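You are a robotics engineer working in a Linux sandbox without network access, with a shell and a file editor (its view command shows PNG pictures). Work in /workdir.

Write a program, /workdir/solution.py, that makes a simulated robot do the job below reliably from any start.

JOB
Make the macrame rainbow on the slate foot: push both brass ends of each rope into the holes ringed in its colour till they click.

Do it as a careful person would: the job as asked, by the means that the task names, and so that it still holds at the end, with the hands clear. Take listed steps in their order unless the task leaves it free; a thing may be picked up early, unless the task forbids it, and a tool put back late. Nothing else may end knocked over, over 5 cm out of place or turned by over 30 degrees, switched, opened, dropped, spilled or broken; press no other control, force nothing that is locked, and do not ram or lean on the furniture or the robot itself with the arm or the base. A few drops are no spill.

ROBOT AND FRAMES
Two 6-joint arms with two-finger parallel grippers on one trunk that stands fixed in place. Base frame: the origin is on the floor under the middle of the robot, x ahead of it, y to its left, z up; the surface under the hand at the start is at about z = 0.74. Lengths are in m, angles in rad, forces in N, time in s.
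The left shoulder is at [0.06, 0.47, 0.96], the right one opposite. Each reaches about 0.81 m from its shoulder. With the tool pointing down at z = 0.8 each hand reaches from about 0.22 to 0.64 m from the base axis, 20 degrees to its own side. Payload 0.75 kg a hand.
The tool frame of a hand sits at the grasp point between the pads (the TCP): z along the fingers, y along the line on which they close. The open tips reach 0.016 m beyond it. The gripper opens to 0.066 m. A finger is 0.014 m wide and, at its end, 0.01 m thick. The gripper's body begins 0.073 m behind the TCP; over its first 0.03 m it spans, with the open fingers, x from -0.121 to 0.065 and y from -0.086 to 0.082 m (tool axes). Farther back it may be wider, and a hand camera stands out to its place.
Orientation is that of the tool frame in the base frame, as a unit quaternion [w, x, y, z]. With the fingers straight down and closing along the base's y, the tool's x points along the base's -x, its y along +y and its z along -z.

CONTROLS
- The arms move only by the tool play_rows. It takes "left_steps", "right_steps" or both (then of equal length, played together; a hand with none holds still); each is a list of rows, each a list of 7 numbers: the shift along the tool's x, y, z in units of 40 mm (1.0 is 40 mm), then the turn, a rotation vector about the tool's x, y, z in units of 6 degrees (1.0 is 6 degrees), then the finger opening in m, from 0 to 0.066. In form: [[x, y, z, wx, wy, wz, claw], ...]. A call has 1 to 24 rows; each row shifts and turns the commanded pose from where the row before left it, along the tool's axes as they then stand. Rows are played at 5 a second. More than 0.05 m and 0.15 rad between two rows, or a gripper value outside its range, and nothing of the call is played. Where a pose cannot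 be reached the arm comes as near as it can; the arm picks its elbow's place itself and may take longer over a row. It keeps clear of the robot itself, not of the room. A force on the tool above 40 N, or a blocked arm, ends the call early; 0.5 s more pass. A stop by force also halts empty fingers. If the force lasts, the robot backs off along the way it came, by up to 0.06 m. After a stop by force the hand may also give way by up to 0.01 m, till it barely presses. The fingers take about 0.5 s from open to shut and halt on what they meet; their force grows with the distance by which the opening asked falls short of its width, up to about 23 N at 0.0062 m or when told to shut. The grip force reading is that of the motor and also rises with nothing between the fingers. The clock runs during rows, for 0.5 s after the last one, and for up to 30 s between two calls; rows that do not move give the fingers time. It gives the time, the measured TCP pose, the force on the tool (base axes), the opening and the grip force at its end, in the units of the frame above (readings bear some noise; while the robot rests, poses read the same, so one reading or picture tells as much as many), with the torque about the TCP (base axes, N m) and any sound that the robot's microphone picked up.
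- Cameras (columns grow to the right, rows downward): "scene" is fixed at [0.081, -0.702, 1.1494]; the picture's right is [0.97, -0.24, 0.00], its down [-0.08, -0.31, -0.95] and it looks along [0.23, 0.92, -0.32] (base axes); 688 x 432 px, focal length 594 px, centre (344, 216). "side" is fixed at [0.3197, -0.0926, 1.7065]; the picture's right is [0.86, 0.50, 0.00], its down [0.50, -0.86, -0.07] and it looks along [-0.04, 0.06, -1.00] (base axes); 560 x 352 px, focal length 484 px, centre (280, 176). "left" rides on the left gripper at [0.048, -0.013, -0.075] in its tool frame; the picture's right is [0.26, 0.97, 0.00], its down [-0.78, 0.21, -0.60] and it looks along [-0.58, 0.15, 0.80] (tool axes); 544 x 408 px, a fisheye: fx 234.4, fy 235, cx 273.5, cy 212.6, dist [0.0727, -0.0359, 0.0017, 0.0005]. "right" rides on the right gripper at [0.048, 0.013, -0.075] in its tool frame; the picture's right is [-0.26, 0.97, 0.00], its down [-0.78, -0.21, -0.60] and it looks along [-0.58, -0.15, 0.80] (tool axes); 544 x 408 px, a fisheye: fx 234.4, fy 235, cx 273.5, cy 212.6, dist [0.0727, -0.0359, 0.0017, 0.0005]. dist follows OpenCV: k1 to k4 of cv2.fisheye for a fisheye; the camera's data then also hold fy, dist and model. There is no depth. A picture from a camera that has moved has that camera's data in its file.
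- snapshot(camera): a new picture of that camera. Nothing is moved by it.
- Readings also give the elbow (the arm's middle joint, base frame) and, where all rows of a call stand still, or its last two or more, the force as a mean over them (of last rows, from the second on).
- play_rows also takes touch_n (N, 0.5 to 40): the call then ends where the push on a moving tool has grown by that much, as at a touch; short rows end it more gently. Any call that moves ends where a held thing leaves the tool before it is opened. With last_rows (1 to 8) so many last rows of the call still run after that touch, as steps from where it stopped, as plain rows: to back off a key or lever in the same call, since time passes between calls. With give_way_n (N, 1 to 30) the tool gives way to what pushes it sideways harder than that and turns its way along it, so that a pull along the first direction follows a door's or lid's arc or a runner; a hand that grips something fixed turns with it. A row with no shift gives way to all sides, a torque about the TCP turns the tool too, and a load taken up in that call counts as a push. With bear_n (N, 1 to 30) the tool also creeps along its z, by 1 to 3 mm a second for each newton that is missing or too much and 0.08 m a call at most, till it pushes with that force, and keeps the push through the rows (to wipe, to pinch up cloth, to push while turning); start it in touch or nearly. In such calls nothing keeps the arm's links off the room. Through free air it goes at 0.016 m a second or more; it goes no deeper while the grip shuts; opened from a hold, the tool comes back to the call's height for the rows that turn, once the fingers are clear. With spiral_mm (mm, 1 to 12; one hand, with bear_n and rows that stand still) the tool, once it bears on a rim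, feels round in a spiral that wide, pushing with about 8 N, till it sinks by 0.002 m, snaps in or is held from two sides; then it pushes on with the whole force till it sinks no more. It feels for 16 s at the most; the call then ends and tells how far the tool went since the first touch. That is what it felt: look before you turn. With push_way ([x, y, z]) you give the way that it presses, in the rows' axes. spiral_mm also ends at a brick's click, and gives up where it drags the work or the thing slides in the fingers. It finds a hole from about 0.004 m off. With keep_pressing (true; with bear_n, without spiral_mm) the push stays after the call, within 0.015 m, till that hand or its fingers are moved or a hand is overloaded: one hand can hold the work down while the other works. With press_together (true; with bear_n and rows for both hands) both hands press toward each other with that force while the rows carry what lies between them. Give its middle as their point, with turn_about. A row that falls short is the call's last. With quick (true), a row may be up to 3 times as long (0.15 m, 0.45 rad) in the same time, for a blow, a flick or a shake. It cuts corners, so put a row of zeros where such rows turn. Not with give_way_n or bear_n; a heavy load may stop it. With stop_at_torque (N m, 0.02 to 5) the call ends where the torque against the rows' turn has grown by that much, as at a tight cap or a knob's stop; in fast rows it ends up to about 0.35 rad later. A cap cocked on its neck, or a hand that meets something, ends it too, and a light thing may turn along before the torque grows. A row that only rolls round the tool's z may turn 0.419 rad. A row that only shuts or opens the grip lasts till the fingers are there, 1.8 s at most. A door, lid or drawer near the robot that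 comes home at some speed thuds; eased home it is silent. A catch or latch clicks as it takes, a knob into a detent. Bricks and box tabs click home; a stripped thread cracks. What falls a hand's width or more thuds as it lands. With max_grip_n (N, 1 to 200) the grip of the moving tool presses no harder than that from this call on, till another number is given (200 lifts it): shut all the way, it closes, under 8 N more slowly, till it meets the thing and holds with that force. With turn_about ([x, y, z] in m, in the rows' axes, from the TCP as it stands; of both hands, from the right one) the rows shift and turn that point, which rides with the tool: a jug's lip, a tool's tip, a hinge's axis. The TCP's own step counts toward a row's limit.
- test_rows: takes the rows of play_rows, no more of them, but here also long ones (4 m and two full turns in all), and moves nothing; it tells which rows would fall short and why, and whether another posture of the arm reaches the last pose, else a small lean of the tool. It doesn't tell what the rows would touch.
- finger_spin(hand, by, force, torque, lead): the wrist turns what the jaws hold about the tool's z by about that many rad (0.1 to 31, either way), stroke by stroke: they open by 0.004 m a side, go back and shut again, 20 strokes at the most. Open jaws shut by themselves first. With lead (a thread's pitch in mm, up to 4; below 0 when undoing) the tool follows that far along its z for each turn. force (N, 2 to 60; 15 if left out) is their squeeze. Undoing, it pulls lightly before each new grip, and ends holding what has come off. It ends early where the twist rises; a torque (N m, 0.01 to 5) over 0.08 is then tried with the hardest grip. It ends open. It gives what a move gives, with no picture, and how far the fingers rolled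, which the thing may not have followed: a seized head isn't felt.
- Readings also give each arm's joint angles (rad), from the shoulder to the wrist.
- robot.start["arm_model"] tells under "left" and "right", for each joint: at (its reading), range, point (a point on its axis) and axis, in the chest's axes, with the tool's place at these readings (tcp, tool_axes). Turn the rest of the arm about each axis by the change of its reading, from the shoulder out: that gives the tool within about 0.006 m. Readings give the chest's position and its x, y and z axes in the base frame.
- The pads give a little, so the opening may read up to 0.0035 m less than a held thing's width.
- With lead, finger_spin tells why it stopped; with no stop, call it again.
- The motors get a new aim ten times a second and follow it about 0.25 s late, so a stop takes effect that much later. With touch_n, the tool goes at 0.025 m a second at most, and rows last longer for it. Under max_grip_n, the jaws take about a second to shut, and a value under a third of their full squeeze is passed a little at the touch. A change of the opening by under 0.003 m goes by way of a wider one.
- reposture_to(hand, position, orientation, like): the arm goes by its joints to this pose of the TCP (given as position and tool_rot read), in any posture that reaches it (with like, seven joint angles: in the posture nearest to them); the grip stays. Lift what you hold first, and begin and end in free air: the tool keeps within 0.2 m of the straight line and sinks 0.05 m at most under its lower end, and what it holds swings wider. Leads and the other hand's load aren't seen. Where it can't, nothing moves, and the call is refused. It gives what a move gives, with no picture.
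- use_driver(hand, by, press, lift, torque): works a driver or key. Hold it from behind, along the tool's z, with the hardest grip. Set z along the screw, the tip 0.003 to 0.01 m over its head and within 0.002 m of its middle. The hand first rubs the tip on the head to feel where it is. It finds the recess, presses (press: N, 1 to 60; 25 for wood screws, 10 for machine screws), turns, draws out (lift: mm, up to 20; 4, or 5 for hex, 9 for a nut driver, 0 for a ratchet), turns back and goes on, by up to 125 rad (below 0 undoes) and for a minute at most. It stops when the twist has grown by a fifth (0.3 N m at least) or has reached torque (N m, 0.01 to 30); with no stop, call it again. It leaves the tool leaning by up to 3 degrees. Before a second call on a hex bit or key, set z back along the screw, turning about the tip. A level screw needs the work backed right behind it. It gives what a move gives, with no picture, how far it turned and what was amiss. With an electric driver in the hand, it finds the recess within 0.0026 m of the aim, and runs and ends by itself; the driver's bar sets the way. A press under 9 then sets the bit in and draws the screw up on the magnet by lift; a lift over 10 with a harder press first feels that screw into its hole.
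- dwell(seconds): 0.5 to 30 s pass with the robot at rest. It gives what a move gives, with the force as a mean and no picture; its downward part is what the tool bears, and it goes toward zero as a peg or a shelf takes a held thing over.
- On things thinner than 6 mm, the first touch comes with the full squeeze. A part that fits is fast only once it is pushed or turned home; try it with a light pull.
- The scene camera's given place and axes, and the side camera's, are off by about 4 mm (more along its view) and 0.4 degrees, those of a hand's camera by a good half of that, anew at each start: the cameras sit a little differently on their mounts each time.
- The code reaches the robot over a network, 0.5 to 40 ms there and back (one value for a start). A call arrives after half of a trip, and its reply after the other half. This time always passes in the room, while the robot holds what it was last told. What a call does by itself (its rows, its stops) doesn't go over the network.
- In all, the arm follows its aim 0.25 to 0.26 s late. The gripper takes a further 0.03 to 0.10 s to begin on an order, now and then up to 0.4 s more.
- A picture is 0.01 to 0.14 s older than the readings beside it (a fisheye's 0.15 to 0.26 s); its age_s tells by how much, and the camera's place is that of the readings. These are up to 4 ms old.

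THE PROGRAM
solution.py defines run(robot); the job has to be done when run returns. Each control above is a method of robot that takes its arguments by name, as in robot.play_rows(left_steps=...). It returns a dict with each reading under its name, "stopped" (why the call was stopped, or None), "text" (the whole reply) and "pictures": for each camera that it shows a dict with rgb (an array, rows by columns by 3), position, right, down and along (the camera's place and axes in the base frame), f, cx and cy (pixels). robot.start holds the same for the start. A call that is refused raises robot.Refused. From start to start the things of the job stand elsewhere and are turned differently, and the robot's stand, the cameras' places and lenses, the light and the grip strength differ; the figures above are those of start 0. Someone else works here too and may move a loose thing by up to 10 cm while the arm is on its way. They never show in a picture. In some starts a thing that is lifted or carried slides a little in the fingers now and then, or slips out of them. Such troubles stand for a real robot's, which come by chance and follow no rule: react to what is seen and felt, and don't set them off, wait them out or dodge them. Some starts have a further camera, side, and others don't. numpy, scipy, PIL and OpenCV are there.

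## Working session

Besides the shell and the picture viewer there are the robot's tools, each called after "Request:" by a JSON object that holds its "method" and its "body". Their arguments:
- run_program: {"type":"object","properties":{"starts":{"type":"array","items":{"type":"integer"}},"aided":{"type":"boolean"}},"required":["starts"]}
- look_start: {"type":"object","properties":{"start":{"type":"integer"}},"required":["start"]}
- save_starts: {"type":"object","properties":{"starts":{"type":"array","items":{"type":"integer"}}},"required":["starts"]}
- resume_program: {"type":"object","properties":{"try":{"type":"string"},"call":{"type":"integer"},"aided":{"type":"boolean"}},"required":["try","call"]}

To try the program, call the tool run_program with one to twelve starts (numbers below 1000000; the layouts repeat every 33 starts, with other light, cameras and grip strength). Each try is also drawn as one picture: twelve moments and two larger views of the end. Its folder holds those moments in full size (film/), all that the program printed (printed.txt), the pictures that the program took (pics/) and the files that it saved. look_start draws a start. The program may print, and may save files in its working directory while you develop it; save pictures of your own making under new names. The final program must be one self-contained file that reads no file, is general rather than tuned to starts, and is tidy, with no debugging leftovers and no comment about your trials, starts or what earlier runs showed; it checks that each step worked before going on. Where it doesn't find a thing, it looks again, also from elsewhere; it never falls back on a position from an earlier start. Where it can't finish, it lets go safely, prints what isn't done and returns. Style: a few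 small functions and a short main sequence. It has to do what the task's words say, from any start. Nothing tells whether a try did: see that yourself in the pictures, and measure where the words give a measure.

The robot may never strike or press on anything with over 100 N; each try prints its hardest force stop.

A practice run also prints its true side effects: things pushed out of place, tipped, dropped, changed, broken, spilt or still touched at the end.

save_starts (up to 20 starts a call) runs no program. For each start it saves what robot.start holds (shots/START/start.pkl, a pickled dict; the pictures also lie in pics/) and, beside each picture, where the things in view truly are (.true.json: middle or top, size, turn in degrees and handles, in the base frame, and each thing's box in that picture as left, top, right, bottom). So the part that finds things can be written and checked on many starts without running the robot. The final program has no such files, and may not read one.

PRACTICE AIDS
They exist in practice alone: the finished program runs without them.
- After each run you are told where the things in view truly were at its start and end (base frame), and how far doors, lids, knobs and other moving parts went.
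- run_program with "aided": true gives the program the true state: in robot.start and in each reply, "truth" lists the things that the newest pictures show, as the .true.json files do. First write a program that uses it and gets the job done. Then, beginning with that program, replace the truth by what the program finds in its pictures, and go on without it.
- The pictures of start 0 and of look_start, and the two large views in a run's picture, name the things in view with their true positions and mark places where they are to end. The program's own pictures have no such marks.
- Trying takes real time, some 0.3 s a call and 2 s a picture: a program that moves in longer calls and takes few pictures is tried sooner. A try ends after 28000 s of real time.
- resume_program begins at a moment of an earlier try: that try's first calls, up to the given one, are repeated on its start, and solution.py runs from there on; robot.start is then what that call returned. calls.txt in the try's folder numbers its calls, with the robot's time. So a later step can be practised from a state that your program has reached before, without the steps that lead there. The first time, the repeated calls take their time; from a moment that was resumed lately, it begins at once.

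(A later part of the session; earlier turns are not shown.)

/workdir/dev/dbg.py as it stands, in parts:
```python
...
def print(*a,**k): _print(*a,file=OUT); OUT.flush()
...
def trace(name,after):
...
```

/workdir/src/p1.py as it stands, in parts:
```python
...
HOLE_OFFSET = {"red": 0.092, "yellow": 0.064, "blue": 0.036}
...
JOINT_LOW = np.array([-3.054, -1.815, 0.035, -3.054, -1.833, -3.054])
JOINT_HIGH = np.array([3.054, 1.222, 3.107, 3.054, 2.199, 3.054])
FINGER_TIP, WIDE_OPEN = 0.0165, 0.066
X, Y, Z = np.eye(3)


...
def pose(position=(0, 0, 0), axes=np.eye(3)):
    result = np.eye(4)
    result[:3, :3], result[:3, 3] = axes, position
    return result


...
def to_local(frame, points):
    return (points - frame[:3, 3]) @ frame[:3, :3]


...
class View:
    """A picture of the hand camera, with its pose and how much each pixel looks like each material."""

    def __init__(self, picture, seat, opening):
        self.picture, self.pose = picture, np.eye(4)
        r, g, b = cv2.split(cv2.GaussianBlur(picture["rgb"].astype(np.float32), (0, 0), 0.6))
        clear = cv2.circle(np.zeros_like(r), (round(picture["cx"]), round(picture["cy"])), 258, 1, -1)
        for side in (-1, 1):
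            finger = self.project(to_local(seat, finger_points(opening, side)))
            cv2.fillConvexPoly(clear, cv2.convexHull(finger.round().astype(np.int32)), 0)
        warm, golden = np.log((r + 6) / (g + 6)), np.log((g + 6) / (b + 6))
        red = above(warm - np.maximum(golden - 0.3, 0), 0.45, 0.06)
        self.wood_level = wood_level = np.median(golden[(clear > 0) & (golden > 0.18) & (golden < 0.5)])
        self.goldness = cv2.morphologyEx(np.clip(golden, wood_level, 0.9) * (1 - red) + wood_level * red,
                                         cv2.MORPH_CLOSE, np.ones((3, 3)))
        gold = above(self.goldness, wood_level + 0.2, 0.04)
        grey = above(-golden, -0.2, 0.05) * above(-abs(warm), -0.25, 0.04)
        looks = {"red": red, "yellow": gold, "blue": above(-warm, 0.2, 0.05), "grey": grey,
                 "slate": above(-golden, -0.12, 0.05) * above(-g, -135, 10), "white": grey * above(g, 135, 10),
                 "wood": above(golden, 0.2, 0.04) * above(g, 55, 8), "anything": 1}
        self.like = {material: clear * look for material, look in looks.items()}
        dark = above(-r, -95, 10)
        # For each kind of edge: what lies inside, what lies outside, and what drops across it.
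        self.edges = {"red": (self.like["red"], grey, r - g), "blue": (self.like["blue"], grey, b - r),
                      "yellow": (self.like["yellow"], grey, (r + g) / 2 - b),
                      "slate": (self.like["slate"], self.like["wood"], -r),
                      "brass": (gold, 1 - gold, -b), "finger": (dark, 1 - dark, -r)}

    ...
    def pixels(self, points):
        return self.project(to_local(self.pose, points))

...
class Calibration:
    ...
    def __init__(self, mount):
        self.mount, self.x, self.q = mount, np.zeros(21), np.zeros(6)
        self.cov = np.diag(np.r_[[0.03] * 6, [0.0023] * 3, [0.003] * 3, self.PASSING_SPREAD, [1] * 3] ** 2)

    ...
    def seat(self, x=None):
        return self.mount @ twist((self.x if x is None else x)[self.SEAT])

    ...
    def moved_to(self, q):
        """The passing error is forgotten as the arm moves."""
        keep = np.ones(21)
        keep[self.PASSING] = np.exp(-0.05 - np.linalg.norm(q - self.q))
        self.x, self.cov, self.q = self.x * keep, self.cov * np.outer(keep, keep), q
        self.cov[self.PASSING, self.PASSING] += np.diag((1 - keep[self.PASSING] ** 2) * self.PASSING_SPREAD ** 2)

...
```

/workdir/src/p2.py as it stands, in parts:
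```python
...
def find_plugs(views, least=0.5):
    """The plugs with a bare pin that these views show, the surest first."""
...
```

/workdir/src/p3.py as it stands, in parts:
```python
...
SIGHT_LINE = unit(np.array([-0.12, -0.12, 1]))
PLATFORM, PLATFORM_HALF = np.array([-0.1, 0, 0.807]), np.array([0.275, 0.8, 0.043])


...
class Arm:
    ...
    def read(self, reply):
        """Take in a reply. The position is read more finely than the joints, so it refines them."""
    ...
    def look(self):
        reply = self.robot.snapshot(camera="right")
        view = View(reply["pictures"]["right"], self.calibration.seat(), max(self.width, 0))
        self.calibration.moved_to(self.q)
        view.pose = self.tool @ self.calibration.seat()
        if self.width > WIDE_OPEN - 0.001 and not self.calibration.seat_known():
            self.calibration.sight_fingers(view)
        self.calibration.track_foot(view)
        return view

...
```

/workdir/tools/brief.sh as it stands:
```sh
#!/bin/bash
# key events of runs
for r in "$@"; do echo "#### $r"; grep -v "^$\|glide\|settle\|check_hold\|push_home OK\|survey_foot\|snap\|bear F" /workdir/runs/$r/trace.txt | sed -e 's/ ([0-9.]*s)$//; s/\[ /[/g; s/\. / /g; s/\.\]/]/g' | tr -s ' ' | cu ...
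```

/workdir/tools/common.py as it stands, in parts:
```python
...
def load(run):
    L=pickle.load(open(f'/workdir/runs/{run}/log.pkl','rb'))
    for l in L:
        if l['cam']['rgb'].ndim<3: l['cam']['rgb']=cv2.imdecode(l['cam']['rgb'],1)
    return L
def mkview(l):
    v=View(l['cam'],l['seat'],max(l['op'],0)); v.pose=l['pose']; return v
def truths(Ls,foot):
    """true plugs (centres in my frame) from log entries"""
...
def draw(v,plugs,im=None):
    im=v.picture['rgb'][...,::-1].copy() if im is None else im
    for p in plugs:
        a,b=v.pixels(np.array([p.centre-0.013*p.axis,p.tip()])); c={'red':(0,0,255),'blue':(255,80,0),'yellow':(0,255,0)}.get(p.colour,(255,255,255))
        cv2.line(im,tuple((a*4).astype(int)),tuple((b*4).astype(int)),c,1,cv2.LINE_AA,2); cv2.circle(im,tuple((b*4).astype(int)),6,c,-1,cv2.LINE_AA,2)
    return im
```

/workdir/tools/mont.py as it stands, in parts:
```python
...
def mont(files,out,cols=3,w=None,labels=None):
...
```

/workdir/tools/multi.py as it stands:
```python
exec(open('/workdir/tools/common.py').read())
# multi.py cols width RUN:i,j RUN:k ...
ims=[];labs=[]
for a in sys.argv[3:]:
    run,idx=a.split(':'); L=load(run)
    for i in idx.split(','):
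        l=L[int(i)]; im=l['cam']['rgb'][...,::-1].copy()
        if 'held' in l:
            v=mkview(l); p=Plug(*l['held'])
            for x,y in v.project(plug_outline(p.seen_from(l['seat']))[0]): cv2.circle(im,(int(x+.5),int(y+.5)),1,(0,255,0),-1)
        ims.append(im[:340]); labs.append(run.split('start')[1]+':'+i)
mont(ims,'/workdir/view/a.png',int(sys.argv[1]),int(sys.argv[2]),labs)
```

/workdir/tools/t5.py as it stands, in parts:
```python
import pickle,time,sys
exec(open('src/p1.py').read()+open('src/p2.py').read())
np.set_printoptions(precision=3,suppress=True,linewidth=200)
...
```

View /workdir/view/a.png

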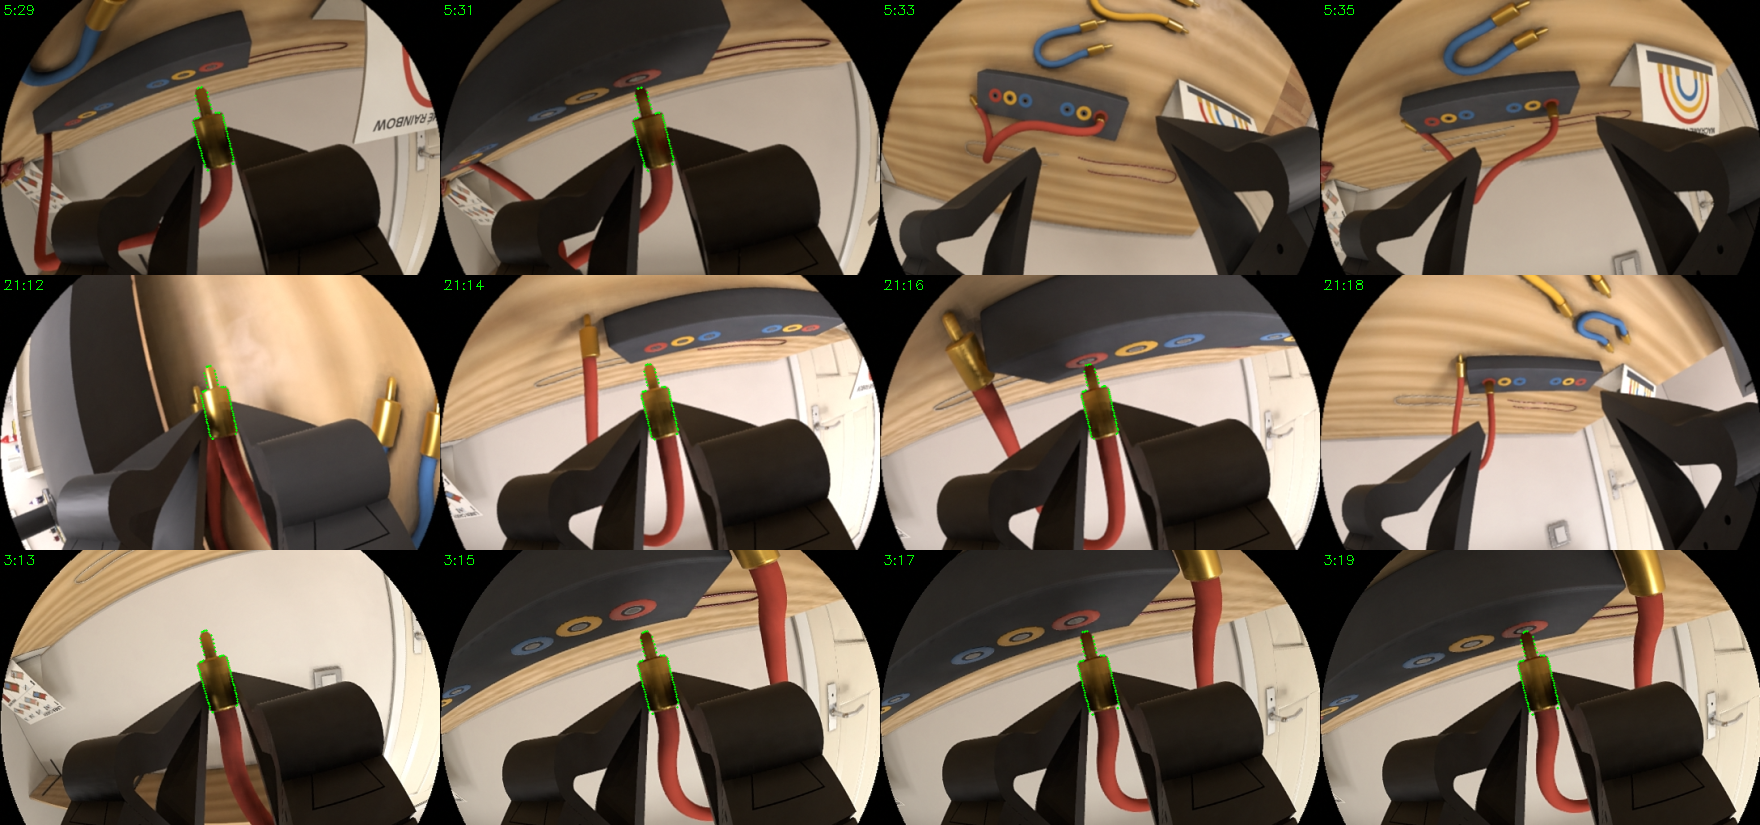

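```bash
cd /workdir && cat > tools/t17.py <<'E'
exec(open('/workdir/tools/common.py').read())
import re
# hanging views of a colour: t17.py colour RUN..
ims=[];labs=[]
for run in sys.argv[2:]:
    L=load(run)
    for m in re.finditer(r'v(\d+)\] lift_out side (-?\d)',open(f'/workdir/runs/{run}/trace.txt').read()):
        i=int(m[1]); l=L[i]; colour=[c for c in HOLE_OFFSET if len(l['seated'][c])<2][0]
        if colour!=sys.argv[1]: continue
        ims.append(l['cam']['rgb'][...,::-1].copy()); labs.append('%s:%d s%s'%(run[1:].replace('_start','-'),i,m[2]))
        T=[(to_local(l['foot'],np.array(t['centre']))*1000).round().astype(int) for t in l['truth'] if t['name'].startswith(colour) ]
        print(labs[-1],*T)
mont(ims,'/workdir/view/a.png',6,300,labs)
E
python tools/t17.py red $(cd runs; ls -d 027* 028*)
```

```text
27-0:17 s1 [-155   47  187] [-160   12   39] [-84  -1 197]
27-2:12 s1 [-47 -74 195] [-50 -72  37] [-96  -1 196]
27-20:12 s-1 [ -9  -5 182] [-91  -8 198] [-32 -28  29]
28-0:31 s1 [ -8 -61 160] [ -12 -139    4] [-86  -1 195]
28-1:27 s1 [-46 -63 187] [-55 -88  26] [-109    9  195]
28-13:23 s-1 [  6  -9 178] [-89  -8 195] [ -9 -11  20]
28-15:21 s-1 [-127  -77  185] [-117  -60   29] [-103    0  200]
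28-17:13 s1 [-38 -62 179] [-63 -58  19] [-97  -1 196]
28-21:13 s-1 [-15 -17 184] [ -9 -17  20] [-113    1  198]
28-3:13 s1 [-157   53  203] [-149   56   48] [-101   -2  193]
28-4:31 s1 [-55 -71 199] [-54 -89  40] [-109    5  196]
28-5:28 s1 [-32 -96 158] [-94   1 194] [   9 -134  -11]
28-6:15 s1 [-64 -55 192] [-69 -34  36] [-110    7  196]
28-8:13 s1 [-28 -39 191] [-40 -39  32] [-106    0  198]
```

View /workdir/view/a.png

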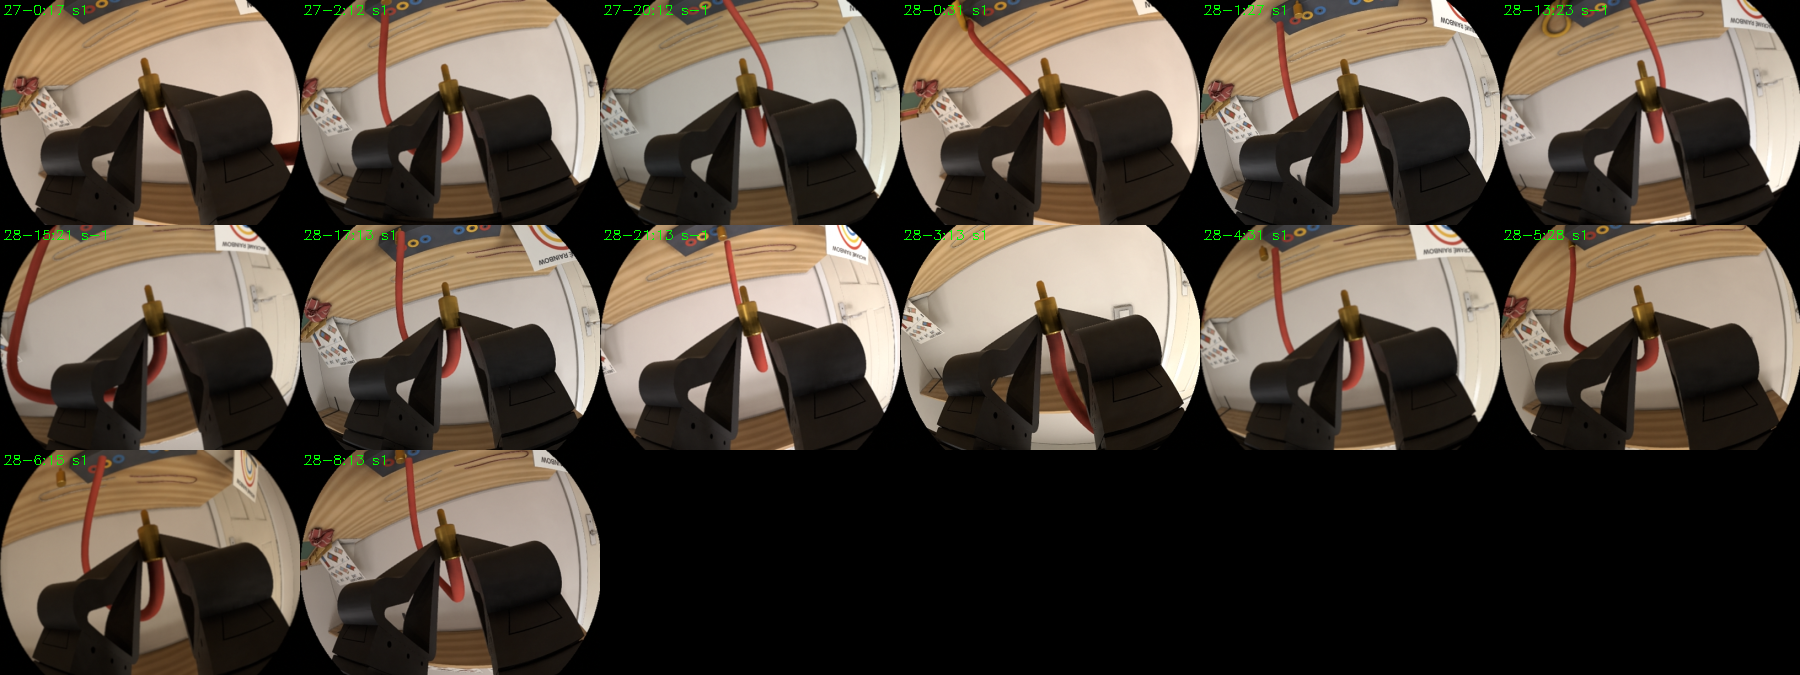

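```bash
cd /workdir && python tools/t17.py yellow $(cd runs; ls -d 027* 028*); python tools/t17.py blue $(cd runs; ls -d 027* 028*); for r in runs/027* runs/028*; do echo $r $(grep -A1 "loose_ends blue" $r/trace.txt | grep plan_grasp | tail -1 | sed 's/.*plan_grasp//' | cut -c1-100) $(grep "carry heading" $r/trace.txt | sed -n 5p | cut -d' ' -f4-6); done;  python tools/multi.py 4 440 028_start0:89,90,93,94 028_start1:76,77,80,81 028_start15:21,23,40,-1
```

```text
27-2:38 s1 [-85 -48 249] [-85 -51 145] [-99   1 199]
27-20:34 s1 [-77 -55 248] [-79 -61 143] [-91  -7 199]
28-0:59 s-1 [-106   36  253] [-89  -2 194] [-113   36  155]
28-1:50 s1 [-136  -23  252] [-141  -29  152] [-109    7  198]
28-13:57 s-1 [-76  33 249] [-84  -8 196] [-79  29 148]
28-15:44 s-1 [-67  50 219] [-73  48 118] [-105   -3  196]
28-17:50 s-1 [-73  23 257] [-97   2 198] [-77  23 159]
28-4:69 s1 [-96 -47 251] [-101  -50  149] [-106    6  199]
28-6:66 s1 [-120  -41  245] [-118  -41  142] [-107    9  197]
28-8:42 s1 [-114  -50  246] [-112  -48  143] [-106    0  199]
27-2:60 s-1 [-95  25 246] [-98  -1 195] [-96  33 178]
27-20:56 s-1 [-86  17 251] [-89  -8 200] [-86  24 183]
28-0:88 s1 [-82 -28 248] [-83 -34 181] [-86  -1 197]
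28-1:75 s-1 [-100   29  247] [-107    7  195] [-102   38  180]
28-13:87 s-1 [-83  18 251] [-85  -6 200] [-84  25 184]
28-15:76 s1 [-117  -27  250] [-113  -34  183] [-101    0  201]
28-17:86 s1 [-99 -24 249] [-100  -31  181] [-99   0 197]
28-4:98 s1 [-98 -23 241] [-103  -29  174] [-108    3  190]
28-6:91 s-1 [-102   33  250] [-105    7  199] [-102   41  182]
28-8:64 s-1 [-98  24 246] [-106   -1  196] [-100   31  179]
runs/027_start0
runs/027_start2 cost 0.69 at [496. -64. 799.] (foot [-7. 17. 27.]) ax [-0.2 0.22 -0.95] z [ 0.77 0.24 -0.59] op carry heading -12
runs/027_start20 cost 0.55 at [ 539. -135. 800.] (foot [-2. 20. 28.]) ax [-0.09 0.22 -0.97] z [ 0.84 0.17 -0.52] carry heading -16
runs/027_start5
runs/028_start0 none (0.0s) carry heading 16
runs/028_start1 none (0.0s) carry heading -20
runs/028_start13 cost 0.00 at [417. -36. 798.] (foot [-18. 21. 26.]) ax [-0.32 0.21 -0.93] z [ 0.66 0.39 -0.64] carry heading -4
runs/028_start15 cost 0.67 at [ 479. -122. 800.] (foot [-9. -2. 28.]) ax [-0.18 -0.03 -0.98] z [ 0.6 0.52 -0.61] carry heading 4
runs/028_start16
runs/028_start17 cost 0.05 at [462. -77. 799.] (foot [-0. -2. 27.]) ax [-0.1 0.06 -0.99] z [ 0.82 0.12 -0.55] op carry heading 16
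runs/028_start21
runs/028_start3
runs/028_start4 cost 0.55 at [484. -68. 800.] (foot [-5. -2. 28.]) ax [-0.09 0.02 -1. ] z [ 0.83 0.11 -0.54] op carry heading 8
runs/028_start5
runs/028_start6 cost 0.57 at [ 484. -136. 799.] (foot [-6. 4. 27.]) ax [-0.24 -0.1 -0.97] z [ 0.7 0.2 -0.68] carry heading -20
runs/028_start8 cost 0.34 at [463. -97. 801.] (foot [ 4. 0. 29.]) ax [ 0.06 -0.05 -1. ] z [ 0.89 -0.21 -0.4 ] op carry heading -12
```

View /workdir/view/a.png

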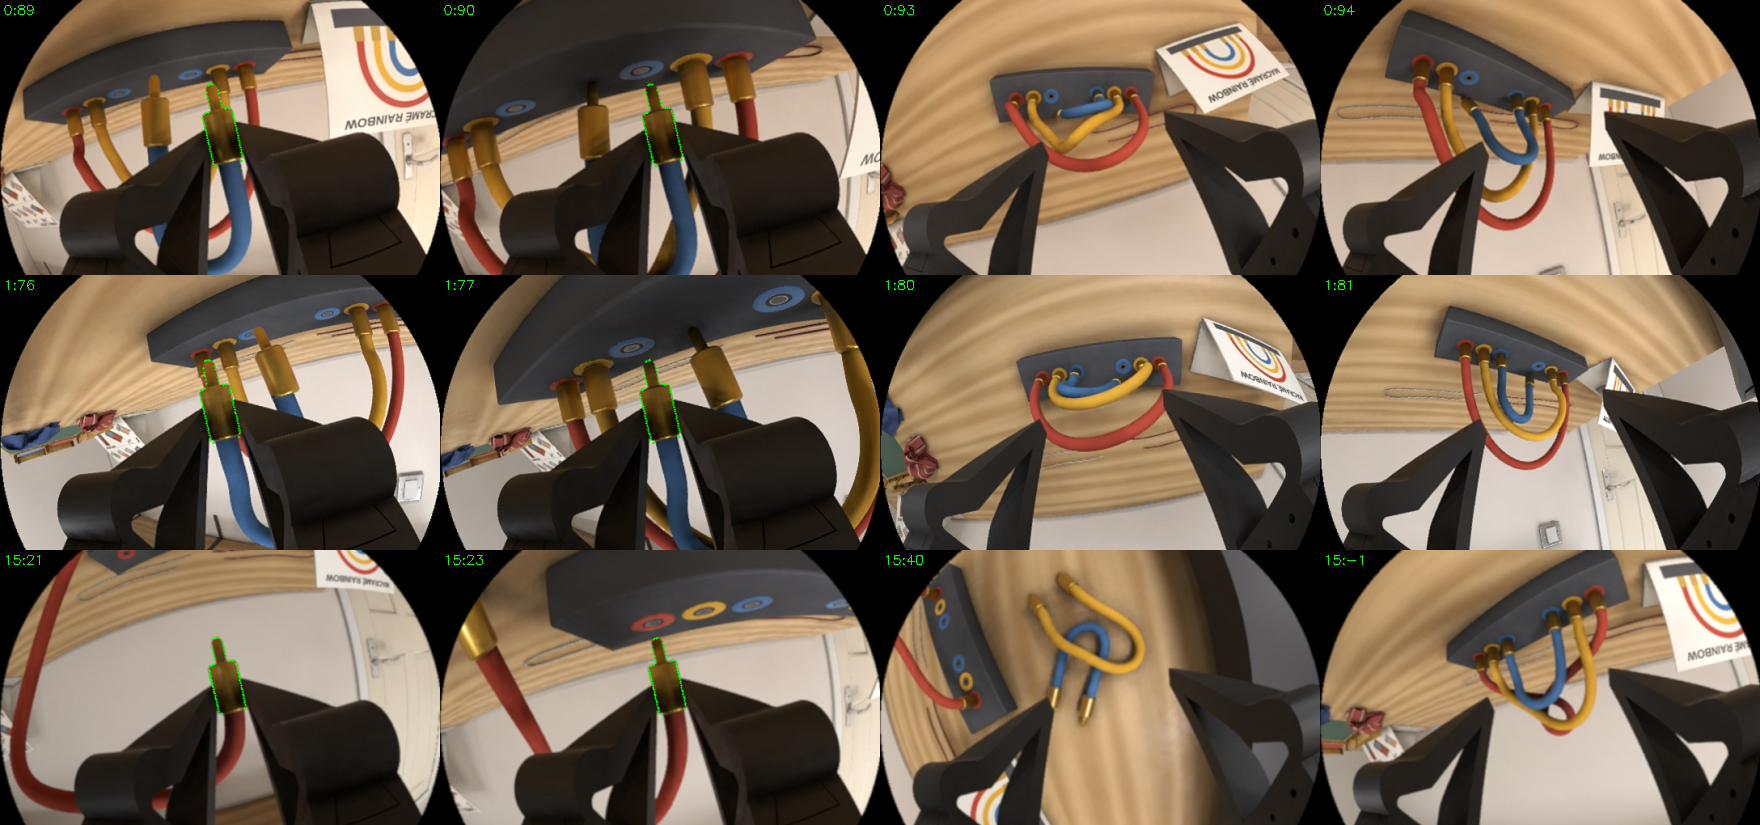

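```bash
cd /workdir && tools/brief.sh 028_start16 | head -12;  tools/brief.sh 028_start0 | head -22; tools/brief.sh 028_start6 | head -24; python tools/multi.py 4 440 028_start16:4,5,7,8,9,10,11,15
```

```text
#### 028_start16
[32 31s v9] loose_ends red 0.66@[228 -42 752][0.6 0.8 -0.2]
[39 44s v11] loose_ends red 0.73@[228 -42 753][0.6 0.8 -0.2]
[39 44s v11] plan_grasp none
red rope: it was not found on the table
[39 44s v11] recover opening 0.066
[58 76s v17] loose_ends red 0.83@[230 -41 748][0.6 0.8 -0 ]
[58 76s v17] plan_grasp none
[58 76s v17] plan_drag none
red rope: no loose end can be gripped
[58 76s v17] recover opening 0.066
[78 104s v23] loose_ends red 0.61@[229 -42 753][0.6 0.8 -0.2] 0.52@[198 -18 756][0.5 0.8 -0.4]
#### 028_start0
[5 5s v1] FOOT MOVED [0.5025 -0.0617 -0.2083] [0.4946 -0.0745 -0.2691]
[31 29s v9] loose_ends red 0.59@[184 -18 749][-0.2 1 -0 ] 0.59@[188 -25 779][-0.2 0.9 -0.3]
[38 43s v11] loose_ends red 
[38 43s v11] plan_grasp none
[38 43s v11] plan_drag cost 0.00 at [278 -144 748] (foot [-189 -128 -24]) ax [0.07 1 0 ] z [0 -0 -1] op 0.029 wrist 1 shift [0.1 -0.1 0 ]
 [52 83.0 play_rows] {'stopped': 'stopped in row 1 (right hand): the force on the tool passed its limit at 40 N (the readings are from after the stop); the commanded pose
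red rope: the arm fell short: stopped in row 1 (right hand): the force on the tool passed its limit at 40 N (the readings are from after the stop); the commanded pose is 
[58 91s v11] recover opening 0.066
[78 109s v17] loose_ends red 0.59@[337 -118 751][-0 1 -0.3]
[87 124s v19] loose_ends red 
[87 124s v19] plan_grasp none
[87 124s v19] plan_drag cost 0.02 at [374 -256 748] (foot [-67 -210 -24]) ax [0.29 0.96 0 ] z [-0.04 0.01 -1 ] op 0.029 wrist 1 shift [0.06 -0.1 0 ]
[102 170s v19] drag_clear done
[122 188s v25] loose_ends red 0.73@[396 -216 750][0 1 -0]
[130 203s v27] loose_ends red 0.87@[396 -215 748][0 1 -0]
[130 203s v27] plan_grasp cost 0.27 at [396 -215 748] (foot [-56 -164 -24]) ax [0.01 1 -0.02] z [-0 0.45 -0.89] op 0.029 wrist 1
[135 218s v28] refine_plug moved [0.2 0 -0.1] score 0.91 close 0.95
[142 227s v29] pick_up held [3.3 -0 11.8] ang 63 fit 0.59 w 0.0146
[150 237s v31] lift_out side 1
[156 246s v33] carry heading 16 held [4 0.3 10.1] ang 60 fit 0.68
[165 260s v34] enter_hole probe -1.0 depth 1.1 tip [0.2 93.7 -1.1]
#### 028_start6
[31 29s v9] loose_ends red 0.72@[228 -16 750][-0.1 1 -0.1]
[40 43s v11] loose_ends red 0.73@[268 -11 749][-0.1 1 -0 ] 0.64@[228 -14 750][-0.1 1 -0 ]
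[40 43s v11] plan_grasp cost 0.33 at [268 -11 749] (foot [-168 198 -23]) ax [-0.07 1 -0.03] z [-0.06 0.56 -0.82] op 0.029 wrist 1
[46 60s v12] refine_plug moved [0.7 0.4 -0.4] score 0.81 close 0.94
[53 70s v13] pick_up held [2.7 0.4 14.6] ang 55 fit 0.42 w 0.0142
[61 80s v15] lift_out side 1
[67 89s v17] carry heading 0 held [2.7 -0 15 ] ang 53 fit 0.58
[75 103s v18] enter_hole probe -1.0 depth 3.8 tip [0.9 91.4 -3.8]
[80 113s v18] press True depth 13.7
[96 131s v21] loose_ends red 0.77@[436 -122 763][-0.4 -0.1 -0.9]
[96 131s v21] plan_grasp cost 1.01 at [436 -122 763] (foot [-52 33 -9]) ax [-0.45 -0.07 -0.89] z [0.57 0.04 -0.82] op 0.029 wrist 1
[99 138s v22] refine_plug moved [-0.2 -0.1 0.4] score 0.90 close 0.92
[107 149s v23] pick_up held [0.5 0.2 15.2] ang 70 fit 0.12 w 0.0145
[114 157s v24] carry heading -0 held [0.2 0 15.6] ang 69 fit 0.62
red rope: out of reach
[121 170s v24] recover opening 0.066
[135 185s v27] loose_ends red 0.82@[435 -131 761][-0.6 -0.2 -0.7]
[135 185s v27] plan_grasp cost 0.68 at [435 -131 761] (foot [-56 26 -11]) ax [-0.63 -0.2 -0.75] z [0.37 -0.06 -0.93] op 0.029 wrist 1
[138 194s v28] refine_plug moved [0.9 0.3 -0.8] score 0.91 close 0.92
[143 201s v29] pick_up held [3.8 -0.1 12.8] ang 57 fit 0.21 w 0.0145
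red rope: no way to the hole
[148 209s v29] recover opening 0.066
[158 218s v32] loose_ends red 0.73@[436 -130 761][-0.7 -0.2 -0.7]
```

View /workdir/view/a.png

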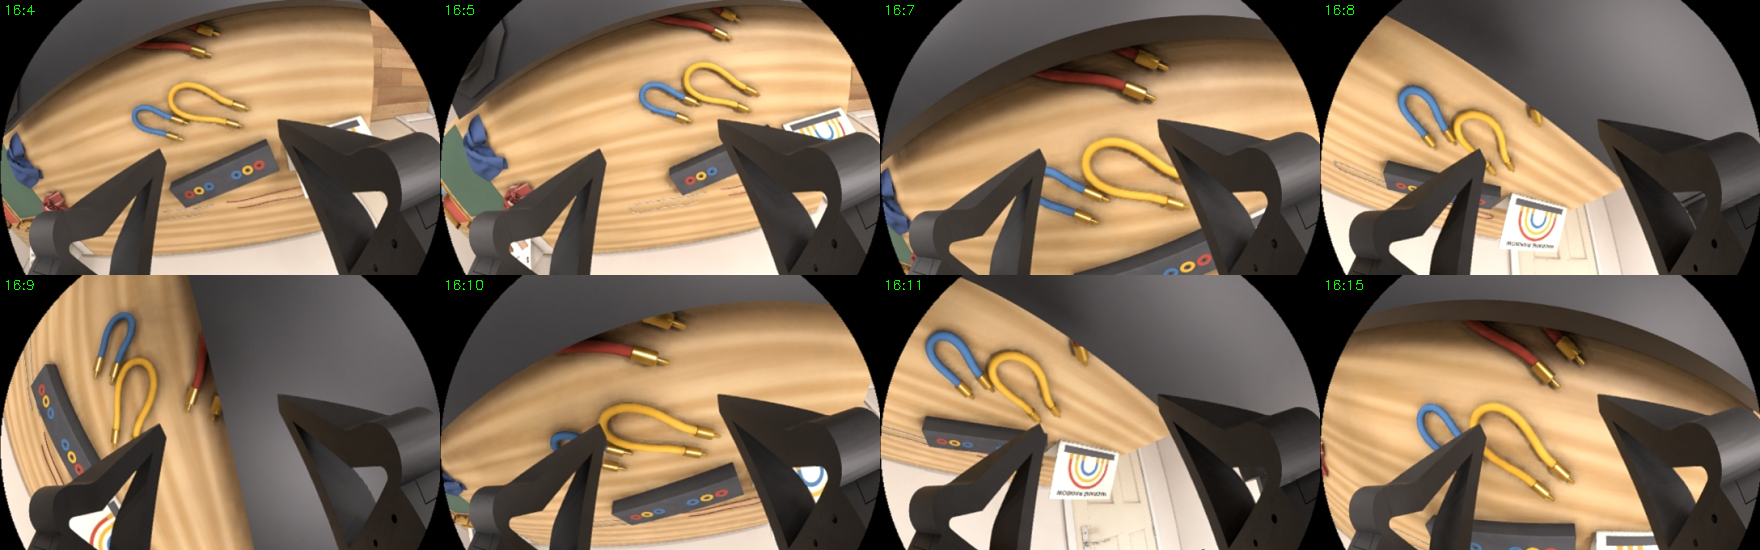

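```bash
cd /workdir && sed -n '/plan_drag cost 0.00/,/recover/p' runs/028_start0/trace.txt | cut -c1-130; sed -n '44,54p' runs/028_start0/calls.txt | cut -c1-150; sed -n '/\[107 149s/,/\[121/p' runs/028_start6/trace.txt | cut -c1-150; python - <<'E'
exec(open('/workdir/tools/common.py').read())
L=load('028_start6')
for i in (23,24,29,36): print(i,L[i]['q'],L[i]['tool'][:3,3],L[i]['tool'][:3,2])
print(JOINT_LOW,JOINT_HIGH)
E
python tools/multi.py 4 440 028_start0:7,10,11,15,18,19,26,27
```

```text
[38 43s v11] plan_drag cost 0.00 at [ 278. -144.  748.] (foot [-189. -128.  -24.]) ax [0.07 1.   0.  ] z [ 0. -0. -1.] op 0.029 wr
[45 71s v11]      settle miss [-0.   1.2 -0.3] [ 0.   0.3 -0.1] F [ 2.  4. -3.]
[46 73s v11]      glide miss [-0.3 -2.1 -0.7] [-0.  -0.3 -0.1] F [-2. -3.  2.]
[49 76s v11]      glide miss [0.3 2.  0.5] [0.  0.3 0.3] F [ 0.  0. -5.]
[50 81s v11]      glide miss [-3.6 -2.8  4.2] [-0.2  0.1 -0.7] F [-4. -2.  1.]
[51 82s v11]      glide miss [ 3.3  0.6 -2.6] [-0.1 -0.4 -0.3] F [-6. -3.  7.]
   [52 83.0 play_rows] {'stopped': 'stopped in row 1 (right hand): the force on the tool passed its limit at 40 N (the readings ar
red rope: the arm fell short: stopped in row 1 (right hand): the force on the tool passed its limit at 40 N (the readings are from
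[56 88s v11]      glide miss [0.2 0.8 0.5] [-0.1  0.4 -0.1] F [-0. -1. -5.]
[57 90s v11]      glide miss [-0.2 -0.6 -0.7] [ 0.3 -0.2 -0. ] F [ 1. -0. -5.]
[58 91s v11] recover opening 0.066 (7.3s)
44 69.5 s play_rows
45 71.0 s play_rows
46 73.1 s play_rows
47 73.9 s reposture_to
48 75.2 s play_rows
49 76.5 s play_rows
50 80.7 s play_rows
51 82.2 s play_rows
52 83.0 s play_rows
53 83.7 s reposture_to
54 84.5 s reposture_to
[107 149s v23] check_hold c [ 0.5  0.2 15.2] ang 70.1 yaw 0.0 fit 0.12 tip [-65.6  38.8 -29.7] rings 1 F [-2.  1. -1.] w 0.0145 (5.2s)
[107 149s v23] pick_up held [ 0.5  0.2 15.2] ang 70 fit 0.12 w 0.0145 (30.5s)
[114 157s v24] check_hold c [ 0.2  0.  15.6] ang 68.7 yaw 0.2 fit 0.62 tip [  1.5 -90.5  36.3] rings 54 F [1. 1. 2.] w 0.0145 (4.3s)
[114 157s v24] carry heading -0 held [ 0.2  0.  15.6] ang 69 fit 0.62 (23.1s)
red rope: out of reach
[116 160s v24]      glide miss [-0.3  0.4  0.1] [-0.1 -0.1  0.4] F [ 4.  3. -7.]
[117 163s v24]      glide miss [2.1 0.6 3.7] [ 0.4 -0.4  0.2] F [ 4.  2. -6.]
[119 167s v24]      glide miss [ 0.4 -2.2 -0.4] [0.2 0.3 0.1] F [ 4.  2. -5.]
[120 168s v24]      glide miss [ 0.9 -1.1  1.2] [ 0.1 -0.4  0.1] F [ 5.  2. -6.]
[121 170s v24] recover opening 0.066 (25.7s)
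23 [ 0.929  0.638  1.777 -0.99   0.57   1.677] [ 0.428 -0.12   0.777] [ 0.573  0.032 -0.819]
24 [ 0.553  0.553  2.156 -2.878  0.816  3.049] [ 0.518 -0.222  0.841] [ 0.868  0.35  -0.352]
29 [ 0.838  0.721  1.5   -0.337  0.859  0.911] [ 0.437 -0.128  0.773] [ 0.279 -0.091 -0.956]
36 [0.726 0.797 1.316 0.038 1.05  0.461] [ 0.443 -0.126  0.772] [ 0.001  0.005 -1.   ]
[-3.054 -1.815  0.035 -3.054 -1.833 -3.054] [3.054 1.222 3.107 3.054 2.199 3.054]
```

View /workdir/view/a.png

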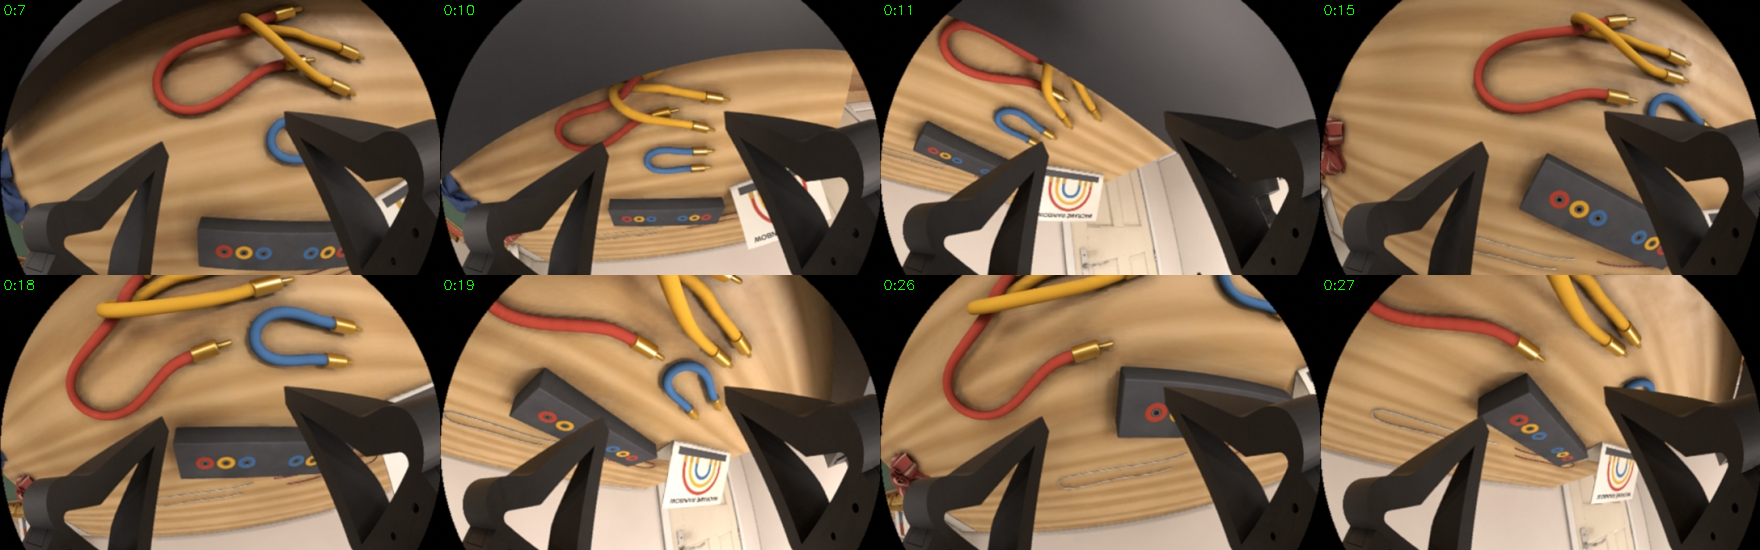

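```bash
cd /workdir && cat > tools/t18.py <<'E'
exec(open('/workdir/tools/common.py').read())
# crops round the true plugs of a colour in each survey view: t18.py RUN:view colour
ims=[];labs=[]
for a in sys.argv[2:]:
  run,k=a.split(':'); L=load(run); l=L[int(k)]; idx=l['survey']; views=[mkview(L[i]) for i in idx]
  T=[t for t in truths([L[i] for i in idx],l['foot']) if t[0]==sys.argv[1]]
  P=find_plugs(views,0.35)
  print([(p.colour,(p.centre*1000).round(),p.axis.round(1),round(p.score,2)) for p in P]); print(T,[L[i]['rings'] for i in idx])
  for t in T:
    for i,v in zip(idx,views):
        x,y=v.pixels(t[1]); im=draw(v,P); im=cv2.getRectSubPix(im,(70,70),(float(x),float(y))); im=cv2.resize(im,None,fx=3,fy=3,interpolation=cv2.INTER_CUBIC); cv2.circle(im,(105,105),3,(255,0,255),-1)
        ims.append(im); labs.append('%d r%d'%(i,L[i]['rings']))
mont(ims,'/workdir/view/a.png',len(idx),210,labs)
E
python tools/t18.py red 028_start0:19 028_start0:11
```

```text
[('yellow', array([290., -52., 747.]), array([-0.1,  1. ,  0. ]), np.float64(0.87)), ('yellow', array([263., -53., 747.]), array([0., 1., 0.]), np.float64(0.77)), ('blue', array([336.,  24., 749.]), array([ 0.2,  1. , -0.1]), np.float64(0.59)), ('yellow', array([293., -74., 748.]), array([0.1, 1. , 0. ]), np.float64(0.56)), ('yellow', array([ 269., -175.,  779.]), array([-0.3, -0.5, -0.8]), np.float64(0.54)), ('yellow', array([292., -65., 762.]), array([ 0. ,  0.9, -0.3]), np.float64(0.5)), ('yellow', array([263., -69., 748.]), array([-0.2,  1. ,  0.1]), np.float64(0.44)), ('yellow', array([ 252., -145.,  754.]), array([-0.8,  0.6, -0.3]), np.float64(0.42))]
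[('red', array([ 0.242, -0.132,  0.748]), 89), ('red', array([ 0.338, -0.113,  0.748]), 90)] [np.int64(108), np.int64(54), np.int64(0), np.int64(93), np.int64(43), np.int64(58), np.int64(87), np.int64(80)]
[('yellow', array([243.,  54., 747.]), array([ 0.4,  0.9, -0. ]), np.float64(0.85)), ('yellow', array([287.,  28., 748.]), array([ 0.5,  0.9, -0. ]), np.float64(0.82)), ('blue', array([335.,  24., 749.]), array([ 0.3,  1. , -0.1]), np.float64(0.64)), ('red', array([251., -21., 747.]), array([-0.,  1.,  0.]), np.float64(0.47)), ('yellow', array([275.,   6., 751.]), array([0.6, 0.8, 0.1]), np.float64(0.37)), ('red', array([ 470., -136.,  779.]), array([ 0.7,  0.4, -0.5]), np.float64(0.36))]
[('red', array([ 0.185, -0.013,  0.748]), 88), ('red', array([ 0.251, -0.016,  0.748]), 90)] [np.int64(107), np.int64(63), np.int64(0), np.int64(99), np.int64(30), np.int64(65), np.int64(100), np.int64(51)]
```

View /workdir/view/a.png

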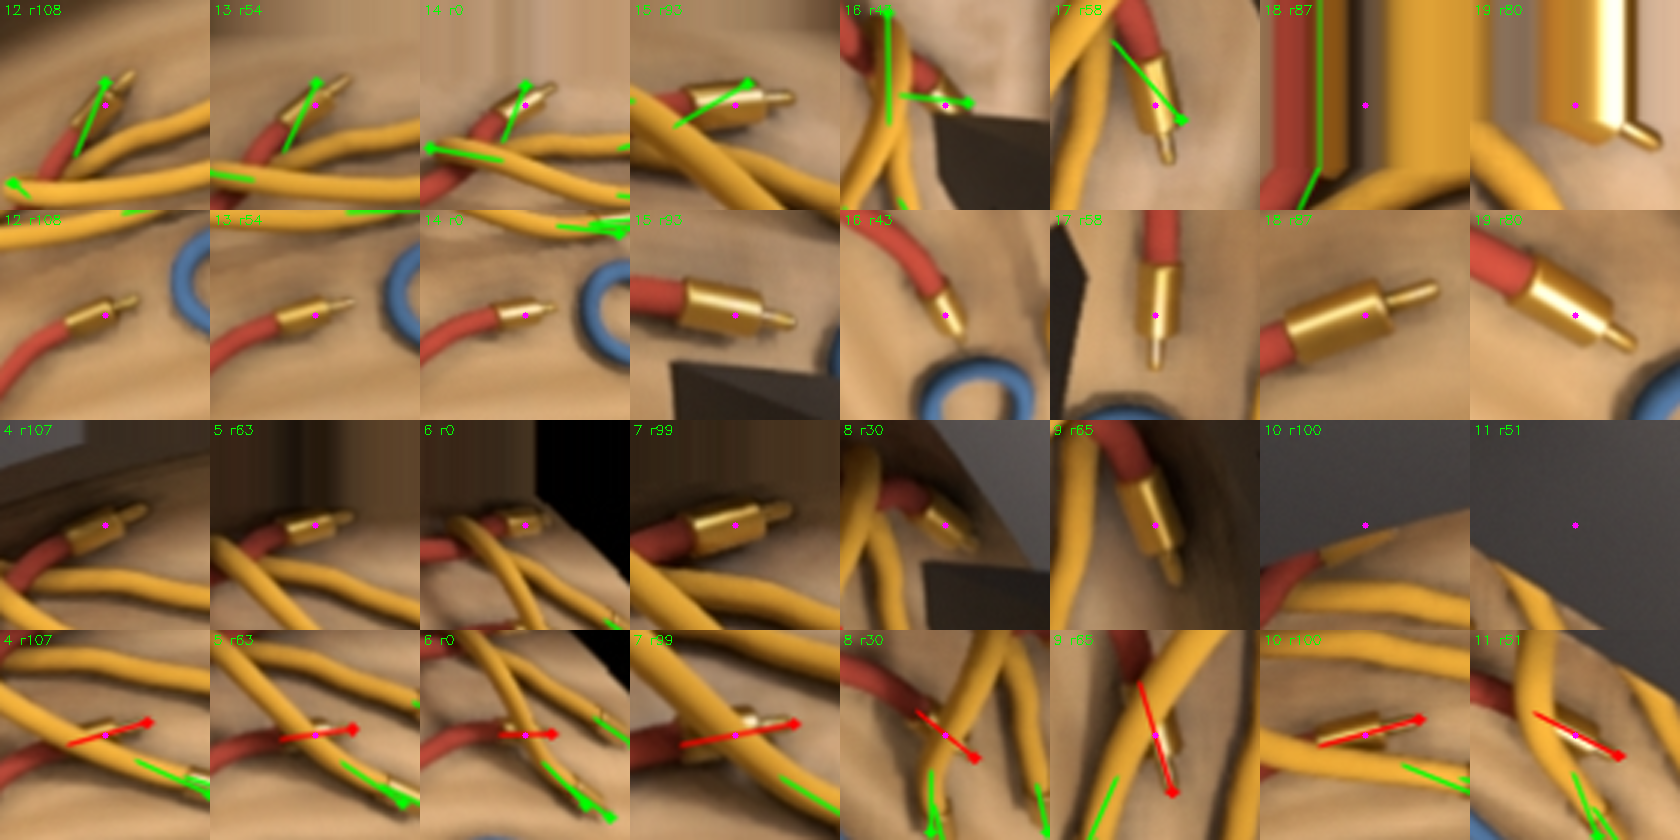

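```bash
cd /workdir && cp -r src src_bak_028 && cat tools/t12.py | head -40 && cat tools/fake.py && sed -n 1,30p tools/t15.py && python - <<'E'
s=open('src/p1.py').read()
s=s.replace('''    def __init__(self, picture, seat, opening):
        self.picture, self.pose = picture, np.eye(4)
''','''    def __init__(self, picture, tool, seat, opening):
        self.picture, self.pose = picture, tool @ seat
''')
s=s.replace('''            cv2.fillConvexPoly(clear, cv2.convexHull(finger.round().astype(np.int32)), 0)
''','''            cv2.fillConvexPoly(clear, cv2.convexHull(finger.round().astype(np.int32)), 0)
        corners = PLATFORM + PLATFORM_HALF * ((1, 1, 1), (1, -1, 1), (-1, -1, 1), (-1, 1, 1))
        rim = np.vstack(np.linspace(corners, np.roll(corners, -1, 0), 60, axis=1))
        if self.pose[2, 3] > corners[0, 2] + 0.02:
            cv2.fillPoly(clear, [self.pixels(rim).round().astype(np.int32)], 0)
''')
s=s.replace('''FINGER_TIP, WIDE_OPEN = 0.0165, 0.066
''','''FINGER_TIP, WIDE_OPEN = 0.0165, 0.066
PLATFORM, PLATFORM_HALF = np.array([-0.1, 0, 0.807]), np.array([0.275, 0.8, 0.043])  # the arms stand on it
''')
open('src/p1.py','w').write(s)
s=open('src/p3.py').read()
s=s.replace('''PLATFORM, PLATFORM_HALF = np.array([-0.1, 0, 0.807]), np.array([0.275, 0.8, 0.043])
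''','')
s=s.replace('''        view = View(reply["pictures"]["right"], self.calibration.seat(), max(self.width, 0))
        self.calibration.moved_to(self.q)
        view.pose = self.tool @ self.calibration.seat()
''','''        self.calibration.moved_to(self.q)
        view = View(reply["pictures"]["right"], self.tool, self.calibration.seat(), max(self.width, 0))
''')
open('src/p3.py','w').write(s)
s=open('tools/common.py').read()
s=s.replace("v=View(l['cam'],l['seat'],max(l['op'],0)); v.pose=l['pose']; return v","return View(l['cam'],l['pose']@np.linalg.inv(l['seat']),l['seat'],max(l['op'],0))")
open('tools/common.py','w').write(s)
E
python - <<'E'
exec(open('/workdir/tools/common.py').read())
ims=[]
for run,idx in (('028_start16',(0,3,4,6,7,8,9,11)),('028_start0',(10,11,22,33))):
    L=load(run)
    for i in idx:
        v=mkview(L[i]); im=v.picture['rgb'][...,::-1].copy(); m=(v.like['anything']==0); im[m]=im[m]*0.7+np.array([0,0,70]); ims.append(im)
mont(ims,'/workdir/view/a.png',4,400)
E
```

```text
exec(open('/workdir/tools/common.py').read())
# finder on logged surveys: t12.py RUN...   (pictures of faults go to view/a.png)
ims=[];labels=[];stat=[]
for run in sys.argv[1:]:
    L=load(run)
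    for k,l in enumerate(L):
        if 'survey' not in l: continue
        views=[mkview(L[i]) for i in l['survey']]
        T=truths(L[:1]+L[1:2]+[L[i] for i in l['survey']],l['foot']); T=truths([dict(truth=[t for x in L[:k+1] for t in x['truth'] or [] if 'slate' in t['name']][-1:])]+[L[i] for i in l['survey']],l['foot'])
        free=[t for t in T if not(abs(t[1][2]-0.778)<0.004 and abs(to_local(l['foot'],t[1])[0])<0.004 and t[2] in(0,1,2,3,177,178,179,180))]
        t0=time.time(); P=find_plugs(views); out=[]; bad=False; hit=set()
        for p in P:
            d=[np.linalg.norm(p.centre+0.007*p.axis-t[1]) for t in T]; j=int(np.argmin(d))
            if d[j]<0.011:
                hit.add(j); tag='' if any(T[j] is f for f in free) else 'SEATED'
                out.append('%s%s%.2f(%.0f,%.0f°)%s'%(p.colour[0],'' if p.colour==T[j][0] else '!='+T[j][0][0],p.score,d[j]*1000,np.degrees(np.arccos(abs(p.axis[2])))-min(T[j][2],180-T[j][2]),tag))
            else: out.append('GHOST %s%.2f z%.0f'%(p.colour[0],p.score,(p.centre[2]-TABLE)*1000)); bad=True
        want=[c for c in ('red','yellow','blue') if len(l['seated'][c])<2][0]
        miss=[t[0][0] for j,t in enumerate(T) if j not in hit and any(t is f for f in free) and t[0]==want]
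        print(run,k,want+str(len(l['seated'][want])),len(views),'%.0fs'%(time.time()-t0),' '.join(out),'MISS '+''.join(miss) if miss else '')
        if bad or miss:
            for v,i in list(zip(views,l['survey']))[-3:]: ims.append(draw(v,P)); labels.append('%s %d'%(run,i))
if ims: mont(ims[:12],'/workdir/view/a.png',3,544,labels[:12])
exec(open('/workdir/tools/common.py').read())
import json
def things(s):
    T={}
    for f in glob.glob(f'/workdir/shots/{s}/pics/*.true.json'):
        for t in json.load(open(f))['things']: T[(t['name'],tuple(t['centre']))]=t
    return list(T.values())
class R: pass
def fake_arm(s):
    r=R(); r.start=pickle.load(open(f'/workdir/shots/{s}/start.pkl','rb')); arm=Arm(r); T=things(s)
    f=[t for t in T if 'slate' in t['name']][0]; c=[t for t in T if 'card' in t['name']][0]
    arm.calibration.x[18:]=[*f['centre'][:2],np.radians((f['yaw']+180)%180-90)]
    arm.room.card=pose((*c['centre'][:2],TABLE),turn(Z*np.radians((c['yaw']+180)%180-90)))
    return arm
exec(open('/workdir/tools/fake.py').read())
def arm_at(run,k):
    L=load(run); l=L[k]; arm=fake_arm(int(run.split('start')[1])%33); arm.calibration.x=l['x'].copy(); arm.room.card=l['card']; arm.q=arm.command=l['q']; arm.width=l['op']; arm.room.seated=l['seated']
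    return arm,L,l
if __name__=='__main__':
  for run,k,side in (('025_start5',16,-1),('025_start10',24,-1),('025_start10',37,-1),('025_start10',45,-1)):
    arm,L,l=arm_at(run,k); held=Plug(*l['held'],'red'); h=best_heading(arm,arm.room.hole('red',side),held)
    goal=over_hole(arm.room.hole('red',side),h,held,0.012); fr=lambda z:shifted(goal,z*Z-0.09*arm.calibration.foot()[:3,0])
    def follow(path):
        c=arm.q; print('  from',c,forward(c)[:3,3])
        for g in path:
            for q in np.linspace(c,g,int(np.abs(g-c).max()/1.2)+2)[1:]: print('      ',q,forward(q)[:3,3],forward(q)[:3,2])
            c=g
    arm.follow=follow; print(run,k)
    arm.swing(fr(0.18),arm.choose_wrist([goal,fr(0.03),fr(0.18)]),least_height=1.0)
```

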